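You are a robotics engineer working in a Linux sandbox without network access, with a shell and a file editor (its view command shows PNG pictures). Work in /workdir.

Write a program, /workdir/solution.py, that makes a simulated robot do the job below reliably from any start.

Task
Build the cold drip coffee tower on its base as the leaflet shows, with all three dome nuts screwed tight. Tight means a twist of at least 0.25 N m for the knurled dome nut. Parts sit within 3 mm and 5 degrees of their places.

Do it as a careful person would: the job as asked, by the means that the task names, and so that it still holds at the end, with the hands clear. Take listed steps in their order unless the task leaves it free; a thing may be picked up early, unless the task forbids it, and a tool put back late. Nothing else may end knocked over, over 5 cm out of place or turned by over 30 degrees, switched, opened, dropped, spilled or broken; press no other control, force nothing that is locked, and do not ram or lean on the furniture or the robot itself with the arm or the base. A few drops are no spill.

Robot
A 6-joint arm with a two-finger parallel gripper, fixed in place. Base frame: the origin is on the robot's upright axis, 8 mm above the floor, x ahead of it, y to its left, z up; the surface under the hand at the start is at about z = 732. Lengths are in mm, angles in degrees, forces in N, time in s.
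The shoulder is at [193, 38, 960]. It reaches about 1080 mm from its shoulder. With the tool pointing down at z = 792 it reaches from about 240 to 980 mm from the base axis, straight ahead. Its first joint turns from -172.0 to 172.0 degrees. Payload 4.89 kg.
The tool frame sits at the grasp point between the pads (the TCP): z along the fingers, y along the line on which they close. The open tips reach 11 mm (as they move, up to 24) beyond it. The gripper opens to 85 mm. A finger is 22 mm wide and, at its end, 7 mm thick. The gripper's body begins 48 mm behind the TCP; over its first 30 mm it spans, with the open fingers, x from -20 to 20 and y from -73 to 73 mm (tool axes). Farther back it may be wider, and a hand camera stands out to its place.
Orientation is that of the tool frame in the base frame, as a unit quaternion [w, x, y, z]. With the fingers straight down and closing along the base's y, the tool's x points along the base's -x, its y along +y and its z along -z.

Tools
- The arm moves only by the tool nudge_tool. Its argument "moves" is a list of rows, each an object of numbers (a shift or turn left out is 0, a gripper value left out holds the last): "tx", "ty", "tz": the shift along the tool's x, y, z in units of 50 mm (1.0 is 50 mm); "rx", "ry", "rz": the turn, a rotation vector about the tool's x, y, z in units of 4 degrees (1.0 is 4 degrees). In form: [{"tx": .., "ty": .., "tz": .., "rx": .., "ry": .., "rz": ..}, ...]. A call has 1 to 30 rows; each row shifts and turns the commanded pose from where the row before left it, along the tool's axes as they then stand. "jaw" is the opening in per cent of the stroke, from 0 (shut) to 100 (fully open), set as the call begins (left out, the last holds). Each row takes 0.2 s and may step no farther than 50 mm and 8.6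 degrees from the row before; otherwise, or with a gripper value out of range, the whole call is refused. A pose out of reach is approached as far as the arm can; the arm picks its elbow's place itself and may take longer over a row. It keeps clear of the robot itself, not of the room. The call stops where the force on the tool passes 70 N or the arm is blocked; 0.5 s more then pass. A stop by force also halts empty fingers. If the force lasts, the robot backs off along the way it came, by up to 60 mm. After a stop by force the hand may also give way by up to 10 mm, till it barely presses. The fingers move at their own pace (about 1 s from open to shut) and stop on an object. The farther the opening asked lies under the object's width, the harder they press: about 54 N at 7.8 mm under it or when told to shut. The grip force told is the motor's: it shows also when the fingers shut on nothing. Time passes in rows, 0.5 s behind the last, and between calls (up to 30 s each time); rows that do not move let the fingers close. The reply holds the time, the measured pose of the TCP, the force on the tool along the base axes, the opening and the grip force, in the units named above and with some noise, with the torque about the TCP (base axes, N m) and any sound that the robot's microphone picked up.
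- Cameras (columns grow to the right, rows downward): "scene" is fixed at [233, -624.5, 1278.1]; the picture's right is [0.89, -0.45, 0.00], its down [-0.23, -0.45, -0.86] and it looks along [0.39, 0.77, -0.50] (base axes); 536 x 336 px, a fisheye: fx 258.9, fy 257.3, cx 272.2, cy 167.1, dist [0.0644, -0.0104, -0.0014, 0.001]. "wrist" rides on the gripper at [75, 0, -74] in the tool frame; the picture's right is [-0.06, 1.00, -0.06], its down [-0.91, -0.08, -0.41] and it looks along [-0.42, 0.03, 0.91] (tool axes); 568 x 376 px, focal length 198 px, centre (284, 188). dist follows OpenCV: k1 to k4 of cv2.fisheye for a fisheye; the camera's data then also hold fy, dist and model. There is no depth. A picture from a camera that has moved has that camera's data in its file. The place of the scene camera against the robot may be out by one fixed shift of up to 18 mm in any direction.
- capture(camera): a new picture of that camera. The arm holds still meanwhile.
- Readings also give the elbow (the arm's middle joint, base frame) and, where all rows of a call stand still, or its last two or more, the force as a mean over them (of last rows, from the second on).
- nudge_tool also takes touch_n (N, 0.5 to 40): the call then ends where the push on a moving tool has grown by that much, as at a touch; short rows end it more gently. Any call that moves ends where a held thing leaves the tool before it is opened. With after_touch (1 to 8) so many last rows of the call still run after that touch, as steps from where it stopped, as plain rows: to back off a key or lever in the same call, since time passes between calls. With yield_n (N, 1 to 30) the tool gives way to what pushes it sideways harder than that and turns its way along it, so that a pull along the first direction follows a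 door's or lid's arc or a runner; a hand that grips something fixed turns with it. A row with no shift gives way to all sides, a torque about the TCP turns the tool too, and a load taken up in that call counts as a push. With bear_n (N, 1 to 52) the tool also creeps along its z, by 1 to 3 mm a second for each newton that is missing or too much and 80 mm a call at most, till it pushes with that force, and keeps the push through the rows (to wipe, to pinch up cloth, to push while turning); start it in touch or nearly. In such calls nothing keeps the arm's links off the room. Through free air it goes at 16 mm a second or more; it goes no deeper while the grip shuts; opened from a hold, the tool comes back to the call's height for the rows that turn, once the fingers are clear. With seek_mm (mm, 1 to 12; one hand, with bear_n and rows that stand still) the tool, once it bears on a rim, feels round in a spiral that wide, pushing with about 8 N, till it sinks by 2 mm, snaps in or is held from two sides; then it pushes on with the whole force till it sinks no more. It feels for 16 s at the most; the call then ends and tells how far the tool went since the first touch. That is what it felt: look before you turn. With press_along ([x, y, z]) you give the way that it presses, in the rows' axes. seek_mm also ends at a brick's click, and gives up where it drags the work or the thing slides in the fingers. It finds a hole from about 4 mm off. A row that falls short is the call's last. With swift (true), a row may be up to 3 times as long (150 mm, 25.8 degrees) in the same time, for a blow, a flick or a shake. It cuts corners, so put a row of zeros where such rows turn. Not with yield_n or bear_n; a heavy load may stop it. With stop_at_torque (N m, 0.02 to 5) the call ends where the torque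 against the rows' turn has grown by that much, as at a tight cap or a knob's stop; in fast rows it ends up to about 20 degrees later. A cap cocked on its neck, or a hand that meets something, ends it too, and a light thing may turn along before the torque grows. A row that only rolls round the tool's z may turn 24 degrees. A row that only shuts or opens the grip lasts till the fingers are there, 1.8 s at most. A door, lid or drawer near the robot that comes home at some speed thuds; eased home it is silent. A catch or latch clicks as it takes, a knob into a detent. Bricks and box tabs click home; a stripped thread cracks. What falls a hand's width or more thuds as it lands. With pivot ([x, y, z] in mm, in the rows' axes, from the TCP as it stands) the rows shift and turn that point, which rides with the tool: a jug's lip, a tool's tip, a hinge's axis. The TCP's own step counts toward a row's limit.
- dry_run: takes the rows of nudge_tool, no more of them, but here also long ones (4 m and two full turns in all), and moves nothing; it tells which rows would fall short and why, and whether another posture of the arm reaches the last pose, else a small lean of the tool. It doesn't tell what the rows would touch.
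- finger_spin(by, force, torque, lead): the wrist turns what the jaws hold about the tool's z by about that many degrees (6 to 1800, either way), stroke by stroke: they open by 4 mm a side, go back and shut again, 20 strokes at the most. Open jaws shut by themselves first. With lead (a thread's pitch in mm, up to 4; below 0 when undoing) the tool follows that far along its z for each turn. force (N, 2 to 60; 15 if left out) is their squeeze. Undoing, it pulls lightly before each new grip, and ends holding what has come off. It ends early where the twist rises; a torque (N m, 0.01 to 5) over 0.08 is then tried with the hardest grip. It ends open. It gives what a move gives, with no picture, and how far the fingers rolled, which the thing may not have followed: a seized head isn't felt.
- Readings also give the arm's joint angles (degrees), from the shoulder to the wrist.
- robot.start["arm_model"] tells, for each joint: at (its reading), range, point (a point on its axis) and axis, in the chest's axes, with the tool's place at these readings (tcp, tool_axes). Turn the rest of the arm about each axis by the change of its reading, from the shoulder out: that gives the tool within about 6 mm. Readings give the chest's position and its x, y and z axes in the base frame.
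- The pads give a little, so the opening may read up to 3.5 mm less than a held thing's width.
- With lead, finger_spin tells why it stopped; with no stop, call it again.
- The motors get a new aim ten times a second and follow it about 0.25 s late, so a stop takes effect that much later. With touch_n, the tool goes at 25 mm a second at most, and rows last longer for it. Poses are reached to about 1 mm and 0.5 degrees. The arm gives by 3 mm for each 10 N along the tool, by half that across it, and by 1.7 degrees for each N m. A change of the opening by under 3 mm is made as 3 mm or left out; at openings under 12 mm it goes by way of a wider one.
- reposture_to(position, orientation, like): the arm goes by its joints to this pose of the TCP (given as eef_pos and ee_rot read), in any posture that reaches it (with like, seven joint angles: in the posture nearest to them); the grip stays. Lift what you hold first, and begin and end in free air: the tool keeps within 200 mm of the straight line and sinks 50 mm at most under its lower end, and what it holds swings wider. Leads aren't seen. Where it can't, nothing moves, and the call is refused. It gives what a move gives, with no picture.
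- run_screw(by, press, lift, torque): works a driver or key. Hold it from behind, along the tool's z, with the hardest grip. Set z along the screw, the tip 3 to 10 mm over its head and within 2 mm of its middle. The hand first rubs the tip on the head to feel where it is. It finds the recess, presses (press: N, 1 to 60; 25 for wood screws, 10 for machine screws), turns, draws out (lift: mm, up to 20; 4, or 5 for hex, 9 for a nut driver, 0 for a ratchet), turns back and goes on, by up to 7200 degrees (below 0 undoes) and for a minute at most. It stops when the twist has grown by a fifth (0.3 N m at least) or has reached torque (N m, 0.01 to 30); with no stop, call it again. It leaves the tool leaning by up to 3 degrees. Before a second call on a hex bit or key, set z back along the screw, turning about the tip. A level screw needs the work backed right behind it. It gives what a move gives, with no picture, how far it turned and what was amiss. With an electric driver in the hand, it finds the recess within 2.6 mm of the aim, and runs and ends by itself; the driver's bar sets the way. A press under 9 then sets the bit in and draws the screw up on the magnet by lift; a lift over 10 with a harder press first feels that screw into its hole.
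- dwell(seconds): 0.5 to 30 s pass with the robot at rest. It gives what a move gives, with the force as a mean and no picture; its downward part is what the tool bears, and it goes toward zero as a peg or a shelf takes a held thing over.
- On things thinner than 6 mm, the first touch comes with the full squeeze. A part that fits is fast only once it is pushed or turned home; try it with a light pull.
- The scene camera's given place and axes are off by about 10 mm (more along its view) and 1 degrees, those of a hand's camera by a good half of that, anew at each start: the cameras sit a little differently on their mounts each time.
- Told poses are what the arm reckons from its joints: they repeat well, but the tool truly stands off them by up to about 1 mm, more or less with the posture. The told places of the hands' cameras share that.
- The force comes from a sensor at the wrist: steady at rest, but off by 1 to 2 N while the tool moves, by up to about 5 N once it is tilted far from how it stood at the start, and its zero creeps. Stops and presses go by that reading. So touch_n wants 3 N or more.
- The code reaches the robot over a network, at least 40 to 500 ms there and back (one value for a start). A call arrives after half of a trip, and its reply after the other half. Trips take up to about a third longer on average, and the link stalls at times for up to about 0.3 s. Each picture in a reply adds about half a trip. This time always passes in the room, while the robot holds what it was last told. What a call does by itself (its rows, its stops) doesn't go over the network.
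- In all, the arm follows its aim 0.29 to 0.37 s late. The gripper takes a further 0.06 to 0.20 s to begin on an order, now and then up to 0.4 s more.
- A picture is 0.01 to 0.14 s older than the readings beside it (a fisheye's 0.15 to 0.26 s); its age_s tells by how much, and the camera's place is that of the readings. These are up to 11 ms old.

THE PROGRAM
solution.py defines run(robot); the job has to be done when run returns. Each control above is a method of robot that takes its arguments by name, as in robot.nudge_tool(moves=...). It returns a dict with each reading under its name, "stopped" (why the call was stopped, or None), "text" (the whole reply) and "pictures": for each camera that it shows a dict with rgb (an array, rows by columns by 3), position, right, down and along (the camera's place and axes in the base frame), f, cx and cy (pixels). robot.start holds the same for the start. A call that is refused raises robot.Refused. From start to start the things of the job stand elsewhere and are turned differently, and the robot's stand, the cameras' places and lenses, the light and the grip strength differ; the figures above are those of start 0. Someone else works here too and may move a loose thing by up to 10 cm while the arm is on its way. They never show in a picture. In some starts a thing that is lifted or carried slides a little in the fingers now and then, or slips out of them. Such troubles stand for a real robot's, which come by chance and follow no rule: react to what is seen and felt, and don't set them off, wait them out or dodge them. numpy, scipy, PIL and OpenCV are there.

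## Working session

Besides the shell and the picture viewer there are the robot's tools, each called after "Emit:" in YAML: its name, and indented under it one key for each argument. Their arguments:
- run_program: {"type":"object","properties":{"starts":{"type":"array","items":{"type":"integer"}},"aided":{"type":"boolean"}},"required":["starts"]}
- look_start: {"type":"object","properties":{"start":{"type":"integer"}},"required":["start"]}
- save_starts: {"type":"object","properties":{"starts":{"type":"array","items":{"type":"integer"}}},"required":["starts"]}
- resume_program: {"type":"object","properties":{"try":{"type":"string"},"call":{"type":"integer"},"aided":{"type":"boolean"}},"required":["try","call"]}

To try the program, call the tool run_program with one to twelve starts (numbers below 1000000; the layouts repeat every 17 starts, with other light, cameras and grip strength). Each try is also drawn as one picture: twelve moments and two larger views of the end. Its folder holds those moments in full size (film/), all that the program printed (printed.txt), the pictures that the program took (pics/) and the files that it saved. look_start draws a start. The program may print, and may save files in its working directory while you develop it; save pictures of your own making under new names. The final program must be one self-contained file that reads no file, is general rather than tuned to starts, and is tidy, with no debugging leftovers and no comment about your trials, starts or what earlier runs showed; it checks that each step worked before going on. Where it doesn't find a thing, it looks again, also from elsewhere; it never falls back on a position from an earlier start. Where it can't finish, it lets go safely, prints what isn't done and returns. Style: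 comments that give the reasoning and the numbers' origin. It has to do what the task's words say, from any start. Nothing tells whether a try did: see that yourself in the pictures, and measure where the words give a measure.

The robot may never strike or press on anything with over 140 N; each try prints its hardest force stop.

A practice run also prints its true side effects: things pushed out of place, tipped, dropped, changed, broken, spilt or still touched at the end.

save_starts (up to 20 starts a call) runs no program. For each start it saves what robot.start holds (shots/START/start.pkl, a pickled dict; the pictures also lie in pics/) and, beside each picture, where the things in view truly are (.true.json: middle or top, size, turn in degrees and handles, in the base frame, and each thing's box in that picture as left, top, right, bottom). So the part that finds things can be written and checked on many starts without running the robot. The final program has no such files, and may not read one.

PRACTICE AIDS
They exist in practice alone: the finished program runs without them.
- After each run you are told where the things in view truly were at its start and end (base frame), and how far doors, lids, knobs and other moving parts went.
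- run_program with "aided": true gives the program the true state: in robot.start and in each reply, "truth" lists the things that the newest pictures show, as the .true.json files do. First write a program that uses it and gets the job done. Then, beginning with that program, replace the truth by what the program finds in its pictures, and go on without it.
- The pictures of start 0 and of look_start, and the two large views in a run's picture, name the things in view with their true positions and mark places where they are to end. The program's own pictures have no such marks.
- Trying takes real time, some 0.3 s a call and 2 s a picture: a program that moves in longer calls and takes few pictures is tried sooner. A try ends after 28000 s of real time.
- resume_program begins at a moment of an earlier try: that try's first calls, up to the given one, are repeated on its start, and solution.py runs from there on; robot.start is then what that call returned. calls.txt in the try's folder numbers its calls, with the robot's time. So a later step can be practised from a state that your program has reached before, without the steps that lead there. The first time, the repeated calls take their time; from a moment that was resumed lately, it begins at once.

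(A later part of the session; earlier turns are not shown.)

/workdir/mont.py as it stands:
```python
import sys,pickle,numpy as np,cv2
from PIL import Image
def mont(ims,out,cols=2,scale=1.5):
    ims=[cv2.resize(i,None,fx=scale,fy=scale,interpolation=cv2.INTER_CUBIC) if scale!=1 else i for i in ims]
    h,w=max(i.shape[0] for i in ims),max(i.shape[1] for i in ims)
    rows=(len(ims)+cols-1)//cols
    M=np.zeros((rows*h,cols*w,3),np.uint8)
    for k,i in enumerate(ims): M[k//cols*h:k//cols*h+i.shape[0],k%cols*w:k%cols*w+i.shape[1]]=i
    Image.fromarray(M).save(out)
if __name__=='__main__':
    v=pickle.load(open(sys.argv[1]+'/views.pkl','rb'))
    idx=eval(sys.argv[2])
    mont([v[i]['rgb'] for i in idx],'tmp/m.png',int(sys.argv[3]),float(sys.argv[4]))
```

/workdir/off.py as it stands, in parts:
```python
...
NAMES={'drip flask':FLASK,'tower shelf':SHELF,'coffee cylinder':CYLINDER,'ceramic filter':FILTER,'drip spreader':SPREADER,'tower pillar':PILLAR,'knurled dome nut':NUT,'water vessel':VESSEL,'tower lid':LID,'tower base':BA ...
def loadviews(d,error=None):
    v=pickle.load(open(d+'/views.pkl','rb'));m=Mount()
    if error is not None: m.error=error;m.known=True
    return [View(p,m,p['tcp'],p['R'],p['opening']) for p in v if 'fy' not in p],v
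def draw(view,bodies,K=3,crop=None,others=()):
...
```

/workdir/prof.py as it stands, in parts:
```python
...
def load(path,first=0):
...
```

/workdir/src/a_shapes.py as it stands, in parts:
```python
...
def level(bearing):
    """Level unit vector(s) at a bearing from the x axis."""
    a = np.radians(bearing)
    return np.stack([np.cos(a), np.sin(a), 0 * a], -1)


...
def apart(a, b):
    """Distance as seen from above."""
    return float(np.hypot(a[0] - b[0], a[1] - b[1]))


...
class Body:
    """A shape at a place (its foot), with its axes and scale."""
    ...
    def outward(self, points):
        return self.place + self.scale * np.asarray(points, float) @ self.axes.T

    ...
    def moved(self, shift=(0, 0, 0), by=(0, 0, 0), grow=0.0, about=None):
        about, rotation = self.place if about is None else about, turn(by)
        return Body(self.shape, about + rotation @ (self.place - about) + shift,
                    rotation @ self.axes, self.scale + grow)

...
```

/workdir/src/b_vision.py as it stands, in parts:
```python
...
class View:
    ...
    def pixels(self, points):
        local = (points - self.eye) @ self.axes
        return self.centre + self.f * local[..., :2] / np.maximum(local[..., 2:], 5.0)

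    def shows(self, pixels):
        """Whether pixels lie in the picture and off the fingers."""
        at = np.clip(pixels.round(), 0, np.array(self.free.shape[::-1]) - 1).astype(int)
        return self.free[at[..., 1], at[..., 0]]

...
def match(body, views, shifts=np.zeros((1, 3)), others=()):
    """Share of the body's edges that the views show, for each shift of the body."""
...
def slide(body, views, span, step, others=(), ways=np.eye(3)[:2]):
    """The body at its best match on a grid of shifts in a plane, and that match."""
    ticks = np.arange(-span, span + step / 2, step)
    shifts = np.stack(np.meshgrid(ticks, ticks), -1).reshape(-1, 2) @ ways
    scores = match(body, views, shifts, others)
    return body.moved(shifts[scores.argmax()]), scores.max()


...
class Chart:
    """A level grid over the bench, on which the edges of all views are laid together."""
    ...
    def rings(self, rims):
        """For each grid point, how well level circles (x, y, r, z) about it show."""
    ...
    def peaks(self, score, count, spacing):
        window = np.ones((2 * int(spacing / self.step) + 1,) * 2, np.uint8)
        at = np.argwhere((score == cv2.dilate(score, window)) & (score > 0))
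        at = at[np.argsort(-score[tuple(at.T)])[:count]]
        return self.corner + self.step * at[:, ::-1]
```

```bash
cd /workdir && cat > t4.py <<'E'
from off import *
cal=pickle.load(open('tmp/cal.pkl','rb'));res={}
def candidates(c,views,shape,z,k,n):
    rims=shape.rims*k;rims=rims[(rims[:,3]>2)&(rims[:,2]>4)&(np.hypot(rims[:,0],rims[:,1])<1)];rims[:,3]=z+3*np.round(rims[:,3]/3)
    out=[]
    for rank,xy in enumerate(c.peaks(c.rings(rims),n,12)):
        b=Body(shape,(*xy,z),np.eye(3),k)
        vs=sorted([v for v in views if v.shows(v.pixels(b.middle))],key=lambda v:np.linalg.norm(v.eye-b.middle))[:8]
        if not shape.round: b=max([b.moved(by=UP*a) for a in range(0,120,2)],key=lambda b:match(b,vs[:3])[0])
        b,s=slide(b,vs,2,1)
        out.append((b,s,rank))
    return out
for d,(err,bp,ba,k) in cal.items():
    t=time.time();V,v=loadviews(d,err);c=Chart(V,bp,540,2.)
    T={}
    for p in v:
        for o in p['truth']: T[(o['name'],round(o['centre'][0]/8),round(o['centre'][1]/8))]=o
    line=d[-3:];errs=[]
    for name,shape in list(NAMES.items())[:-1]:
        cs=candidates(c,V,shape,bp[2],k,12);tr=[np.array(o['centre']) -(16.5*k*level(o['yaw']+90.) if shape is SHELF else 0) for o in T.values() if o['name']==name]
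        ok=[(s,r) for b,s,r in cs if min(apart(b.place,x) for x in tr)<5];bad=[(s,b) for b,s,r in cs if min(apart(b.place,x) for x in tr)>=5]
        errs+=[(b.place-x)[:2] for b,s,r in cs for x in tr if apart(b.place,x)<5]
        s,b=max(bad,key=lambda x:x[0]);near=min(T.values(),key=lambda o:apart(o['centre'],b.place))
        line+=' | %s %d/%d r%d %.2f %.2f %s'%(shape.name[-4:],len(ok),LEAFLET_ORDER.count(shape),max([r for _,r in ok]+[-1]),min([s for s,_ in ok]+[9]),s,near['name'][-4:] if apart(near['centre'],b.place)<30 else '')
    print(line,round(time.time()-t),np.mean(errs,0),np.std(errs,0))
E
python3 t4.py
```

```text
103 | lask 1/1 r3 0.33 0.41  lid | helf 2/2 r2 0.71 0.31  lid | nder 1/1 r0 0.53 0.45  cup | lter 1/1 r0 0.78 0.40 ress | ader 1/1 r0 0.69 0.55 ress | llar 3/3 r2 0.87 0.42  |  nut 3/3 r2 0.76 0.56  nut | ssel 1/1 r1 0.46 0.58 base | lid 1/1 r0 0.80 0.65 base 4 [0.9  0.41] [0.55 0.48]
104 | lask 1/1 r3 0.34 0.39 base | helf 2/2 r3 0.66 0.30 late | nder 1/1 r0 0.61 0.47  cup | lter 1/1 r0 0.79 0.42 ress | ader 1/1 r0 0.69 0.48  lid | llar 3/3 r2 0.86 0.31  |  nut 3/3 r2 0.73 0.67  nut | ssel 1/1 r1 0.46 0.53 base | lid 1/1 r0 0.78 0.64 base 4 [ 0.52 -0.13] [0.45 0.42]
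107 | lask 1/1 r3 0.31 0.36 base | helf 2/2 r1 0.72 0.30 late | nder 1/1 r0 0.62 0.39  cup | lter 1/1 r0 0.78 0.43 ress | ader 1/1 r0 0.70 0.51 ress | llar 3/3 r2 0.86 0.28  |  nut 3/3 r2 0.72 0.60  nut | ssel 1/1 r1 0.56 0.50 base | lid 1/1 r0 0.77 0.62 base 4 [ 0.64 -0.9 ] [0.48 0.48]
108 | lask 1/1 r3 0.28 0.42 base | helf 2/2 r3 0.68 0.31 late | nder 1/1 r0 0.55 0.42  cup | lter 1/1 r0 0.79 0.45 ress | ader 1/1 r0 0.72 0.53 ress | llar 3/3 r2 0.78 0.40  |  nut 3/3 r2 0.71 0.66  nut | ssel 1/1 r4 0.35 0.57 base | lid 1/1 r0 0.80 0.66 base 4 [-0.29 -0.57] [0.6  0.27]
109 | lask 1/1 r0 0.40 0.45 base | helf 2/2 r2 0.73 0.30 base | nder 1/1 r0 0.61 0.41 base | lter 1/1 r1 0.89 0.47 ress | ader 1/1 r0 0.78 0.60 ress | llar 3/3 r2 0.86 0.42  |  nut 3/3 r2 0.80 0.64  | ssel 1/1 r1 0.57 0.60 base | lid 1/1 r0 0.84 0.90  lid 4 [ 0.76 -0.21] [0.37 0.55]
110 | lask 1/1 r2 0.35 0.41 base | helf 2/2 r1 0.66 0.26 reen | nder 1/1 r0 0.61 0.39  cup | lter 1/1 r1 0.82 0.36 helf | ader 1/1 r0 0.70 0.42 helf | llar 3/3 r2 0.88 0.37  |  nut 3/3 r2 0.73 0.72  nut | ssel 1/1 r1 0.54 0.56 base | lid 1/1 r0 0.82 0.80  lid 4 [0.12 0.97] [0.42 0.43]
111 | lask 1/1 r3 0.34 0.40 base | helf 2/2 r1 0.70 0.28 late | nder 1/1 r0 0.65 0.46  cup | lter 1/1 r0 0.83 0.36 ader | ader 1/1 r0 0.74 0.45  lid | llar 3/3 r2 0.82 0.36  |  nut 3/3 r2 0.78 0.65  nut | ssel 1/1 r1 0.51 0.53 base | lid 1/1 r0 0.75 0.64 base 4 [ 0.39 -1.02] [0.49 0.49]
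112 | lask 1/1 r2 0.31 0.46 base | helf 2/2 r2 0.64 0.32 base | nder 1/1 r0 0.63 0.44 base | lter 1/1 r0 0.74 0.39 helf | ader 1/1 r0 0.68 0.51 helf | llar 3/3 r2 0.81 0.46  lid |  nut 3/3 r2 0.69 0.65  nut | ssel 1/1 r1 0.49 0.58 base | lid 1/1 r0 0.85 0.82  lid 4 [-1.17 -0.16] [0.61 0.63]
114 | lask 1/1 r2 0.34 0.44 base | helf 2/2 r2 0.72 0.28 base | nder 1/1 r0 0.67 0.40 base | lter 1/1 r0 0.84 0.31 helf | ader 1/1 r0 0.68 0.47 helf | llar 3/3 r2 0.85 0.46  |  nut 3/3 r2 0.75 0.59  | ssel 1/1 r1 0.52 0.60 base | lid 1/1 r0 0.84 0.75  lid 4 [-0.07  0.99] [0.38 0.61]
115 | lask 1/1 r3 0.31 0.39  cup | helf 2/2 r2 0.62 0.25  | nder 1/1 r0 0.53 0.42  cup | lter 1/1 r0 0.78 0.29 ader | ader 1/1 r0 0.73 0.36 helf | llar 3/3 r2 0.80 0.36  |  nut 3/3 r2 0.70 0.64  nut | ssel 1/1 r1 0.48 0.50 base | lid 1/1 r0 0.77 0.65  4 [0.35 0.11] [0.4  0.51]
116 | lask 1/1 r2 0.34 0.46 base | helf 2/2 r3 0.69 0.31 base | nder 1/1 r0 0.69 0.42 base | lter 1/1 r0 0.81 0.41 helf | ader 1/1 r0 0.71 0.57 ress | llar 3/3 r2 0.83 0.41  |  nut 3/3 r2 0.75 0.67  nut | ssel 1/1 r1 0.48 0.58 base | lid 1/1 r1 0.84 0.90  lid 4 [ 0.45 -2.06] [0.55 0.56]
```

```bash
cd /workdir && cat > t5.py <<'E'
from off import *
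exec(open('t4.py').read().split('for d,(err')[0])
PROBE={FLASK:(12,30),LID:(19,11.3),NUT:(6,20),VESSEL:(16,17),CYLINDER:(24.5,38),FILTER:(11,6),SPREADER:(17,9),PILLAR:(8,60),SHELF:(29,12)}
def tones(b,vs,r,z):
    o=[]
    for v in vs:
        u=v.pixels(b.outward(r*level(np.arange(0,360,20.))+z*UP))
        if v.shows(u).all(): o.append(np.log(cv2.remap(v.rgb,u[None].astype(np.float32),None,1)[0]+8.))
    return np.array(o)
rows=[];ims=[]
for d,(err,bp,ba,k) in cal.items():
    V,v=loadviews(d,err);c=Chart(V,bp,540,2.);T={}
    for p in v:
        for o in p['truth']: T[(o['name'],round(o['centre'][0]/8),round(o['centre'][1]/8))]=o
    B=Body(BASE,bp,ba,k);bench=np.median(tones(B,V,100,0),(0,1));plate=np.median(tones(B,V,48,12),(0,1))
    print(d[-3:],np.exp(bench),np.exp(plate),bench-plate)
    for name,shape in list(NAMES.items())[:-1]:
        cs=candidates(c,V,shape,bp[2],k,12);tr=[np.array(o['centre']) -(16.5*k*level(o['yaw']+90.) if shape is SHELF else 0) for o in T.values() if o['name']==name]
        for b,s,r in cs:
            if apart(b.place,bp)<80 or s<.2: continue
            vs=sorted([v for v in V if v.shows(v.pixels(b.middle))],key=lambda v:np.linalg.norm(v.eye-b.middle))[:8]
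            t=tones(b,vs,*PROBE[shape])
            if not len(t): continue
            m=np.median(t,(0,1));ok=min(apart(b.place,x) for x in tr)<5
            off=match(b,vs,5*level(np.arange(0,360,45.))).mean()
            rows.append((shape.name,ok,s,s-off,(m-bench).mean(),(m-plate)[0]-(m-plate)[1],(m-plate)[1]-(m-plate)[2],np.median(t.mean(2).std(1)),(m-bench)[0]-(m-bench)[2]))
            if shape is NUT and s>.55 and len(ims)<24: ims.append(draw(vs[0],[b],4,16)[::1]) ; ims[-1]=cv2.resize(vs[0].rgb,None,fx=1,fy=1)[max(0,int(vs[0].pixels(b.middle)[1])-16):,max(0,int(vs[0].pixels(b.middle)[0])-16):][:32,:32]
pickle.dump(rows,open('tmp/rows.pkl','wb'))
for n in dict.fromkeys(r[0] for r in rows):
    A=np.array([r[2:] for r in rows if r[0]==n and r[1]]);Bd=np.array([r[2:] for r in rows if r[0]==n and not r[1]])
    print(n,'\n  true lo',A.min(0),'\n  true hi',A.max(0));print(Bd[np.argsort(-Bd[:,0]-Bd[:,1])[:(7 if n in('lid','dome nut','flask') else 2)]])
E
python3 t5.py
```

```text
103 [155.  152.5 109. ] [50. 51. 55.] [1.13 1.1  0.68]
104 [145.5 116.5  90. ] [57. 53. 57.] [0.94 0.79 0.46]
107 [162.  153.5 114.5] [71. 72. 70.] [0.82 0.76 0.49]
108 [149. 141. 118.] [68. 70. 69.] [0.78 0.7  0.54]
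109 [177. 154. 124.] [57. 53. 54.] [1.13 1.07 0.83]
110 [186.  171.5 134. ] [57. 57. 54.] [1.18 1.1  0.91]
111 [130. 135. 100.] [64.5 68.5 67. ] [0.7  0.68 0.4 ]
112 [160.  140.   93.5] [64. 58. 59.] [0.92 0.88 0.46]
114 [172. 155. 105.] [74. 71. 70.] [0.84 0.78 0.41]
115 [149.  121.5  84. ] [62. 58. 53.] [0.88 0.74 0.46]
116 [161.  129.5 110.5] [65. 59. 58.] [0.91 0.79 0.64]
flask 
  true lo [ 0.28  0.09 -0.24 -0.03  0.1   0.04 -0.34] 
  true hi [ 0.4   0.17  0.02  0.01  0.19  0.08 -0.16]
[[ 0.41  0.15  0.35 -0.03  0.05  0.2  -0.43]
 [ 0.46  0.07 -0.1   0.07  0.11  0.07 -0.08]
 [ 0.39  0.12  0.39 -0.04  0.03  0.16 -0.32]
 [ 0.41  0.09 -0.14  0.03  0.18  0.21 -0.22]
 [ 0.42  0.05 -0.19  0.01  0.22  0.06 -0.22]
 [ 0.39  0.07 -0.11  0.03  0.08  0.29 -0.3 ]
 [ 0.39  0.07 -0.16  0.02  0.08  0.31 -0.15]]
shelf 
  true lo [ 0.62  0.25 -0.85  0.23  0.15  0.06  0.03] 
  true hi [ 0.75  0.41 -0.32  0.37  0.39  0.1   0.36]
[[ 0.31  0.08 -0.21  0.06  0.35  0.33 -0.05]
 [ 0.31  0.07  0.16 -0.01  0.02  0.09 -0.24]]
coffee cylinder 
  true lo [ 0.53  0.17 -0.44  0.05  0.32  0.11 -0.06] 
  true hi [0.69 0.26 0.37 0.21 0.82 0.19 0.61]
[[ 0.47  0.08  0.12  0.03  0.1   0.26 -0.35]
 [ 0.46  0.07  0.01 -0.03  0.04  0.31 -0.29]]
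ceramic filter 
  true lo [ 0.74  0.39  0.12 -0.02  0.04  0.11 -0.4 ] 
  true hi [ 0.89  0.56  0.53  0.02  0.1   0.16 -0.2 ]
[[ 0.47  0.15  0.36 -0.05  0.02  0.29 -0.33]
 [ 0.45  0.14  0.42  0.01  0.    0.13 -0.23]]
drip spreader 
  true lo [ 0.68  0.2  -0.25 -0.03 -0.01  0.06 -0.44] 
  true hi [ 0.78  0.3   0.42  0.01  0.12  0.1  -0.25]
[[ 0.55  0.2   0.21 -0.05  0.02  0.12 -0.48]
 [ 0.57  0.16 -0.39  0.07  0.2   0.25 -0.04]]
pillar 
  true lo [ 0.78  0.43 -0.79  0.2   0.15  0.04 -0.  ] 
  true hi [ 0.94  0.64 -0.39  0.32  0.44  0.12  0.28]
[[ 0.46  0.22  0.06 -0.05  0.07  0.26 -0.44]
 [ 0.46  0.16 -0.68  0.1   0.14  0.4  -0.21]]
dome nut 
  true lo [ 0.69  0.28 -1.31  0.17  0.7   0.2   0.61] 
  true hi [ 0.85  0.5  -0.49  0.33  2.07  0.45  1.89]
[[ 0.72  0.3  -0.64  0.25  0.59  0.29  0.57]
 [ 0.64  0.31 -0.84  0.27  0.29  0.42  0.26]
 [ 0.67  0.27 -0.4   0.18  1.02  0.39  0.71]
 [ 0.65  0.28 -0.09  0.1   0.57  0.36  0.37]
 [ 0.64  0.29 -0.94 -0.    0.04  0.3  -0.42]
 [ 0.66  0.23 -0.36  0.12  0.6   0.39  0.47]
 [ 0.59  0.3  -0.47  0.24  0.26  0.53  0.06]]
water vessel 
  true lo [ 0.35  0.07 -0.62  0.09  0.45  0.03  0.25] 
  true hi [0.57 0.23 0.02 0.21 0.92 0.12 0.68]
[[ 0.47  0.16  0.33 -0.02 -0.01  0.32 -0.33]
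 [ 0.48  0.14  0.49 -0.01 -0.01  0.22 -0.28]]
lid 
  true lo [ 0.75  0.37 -0.67  0.14  0.13  0.06 -0.11] 
  true hi [ 0.85  0.47 -0.37  0.36  0.21  0.14  0.2 ]
[[ 0.9   0.46  0.38 -0.02 -0.01  0.3  -0.33]
 [ 0.9   0.37  0.57 -0.02 -0.01  0.1  -0.3 ]
 [ 0.82  0.36  0.49 -0.03  0.    0.27 -0.49]
 [ 0.8   0.33  0.08  0.    0.12  0.28 -0.16]
 [ 0.75  0.29  0.54 -0.01  0.01  0.29 -0.44]
 [ 0.65  0.26  0.3   0.01  0.    0.31 -0.4 ]
 [ 0.55  0.17  0.38 -0.04  0.04  0.05 -0.45]]
```

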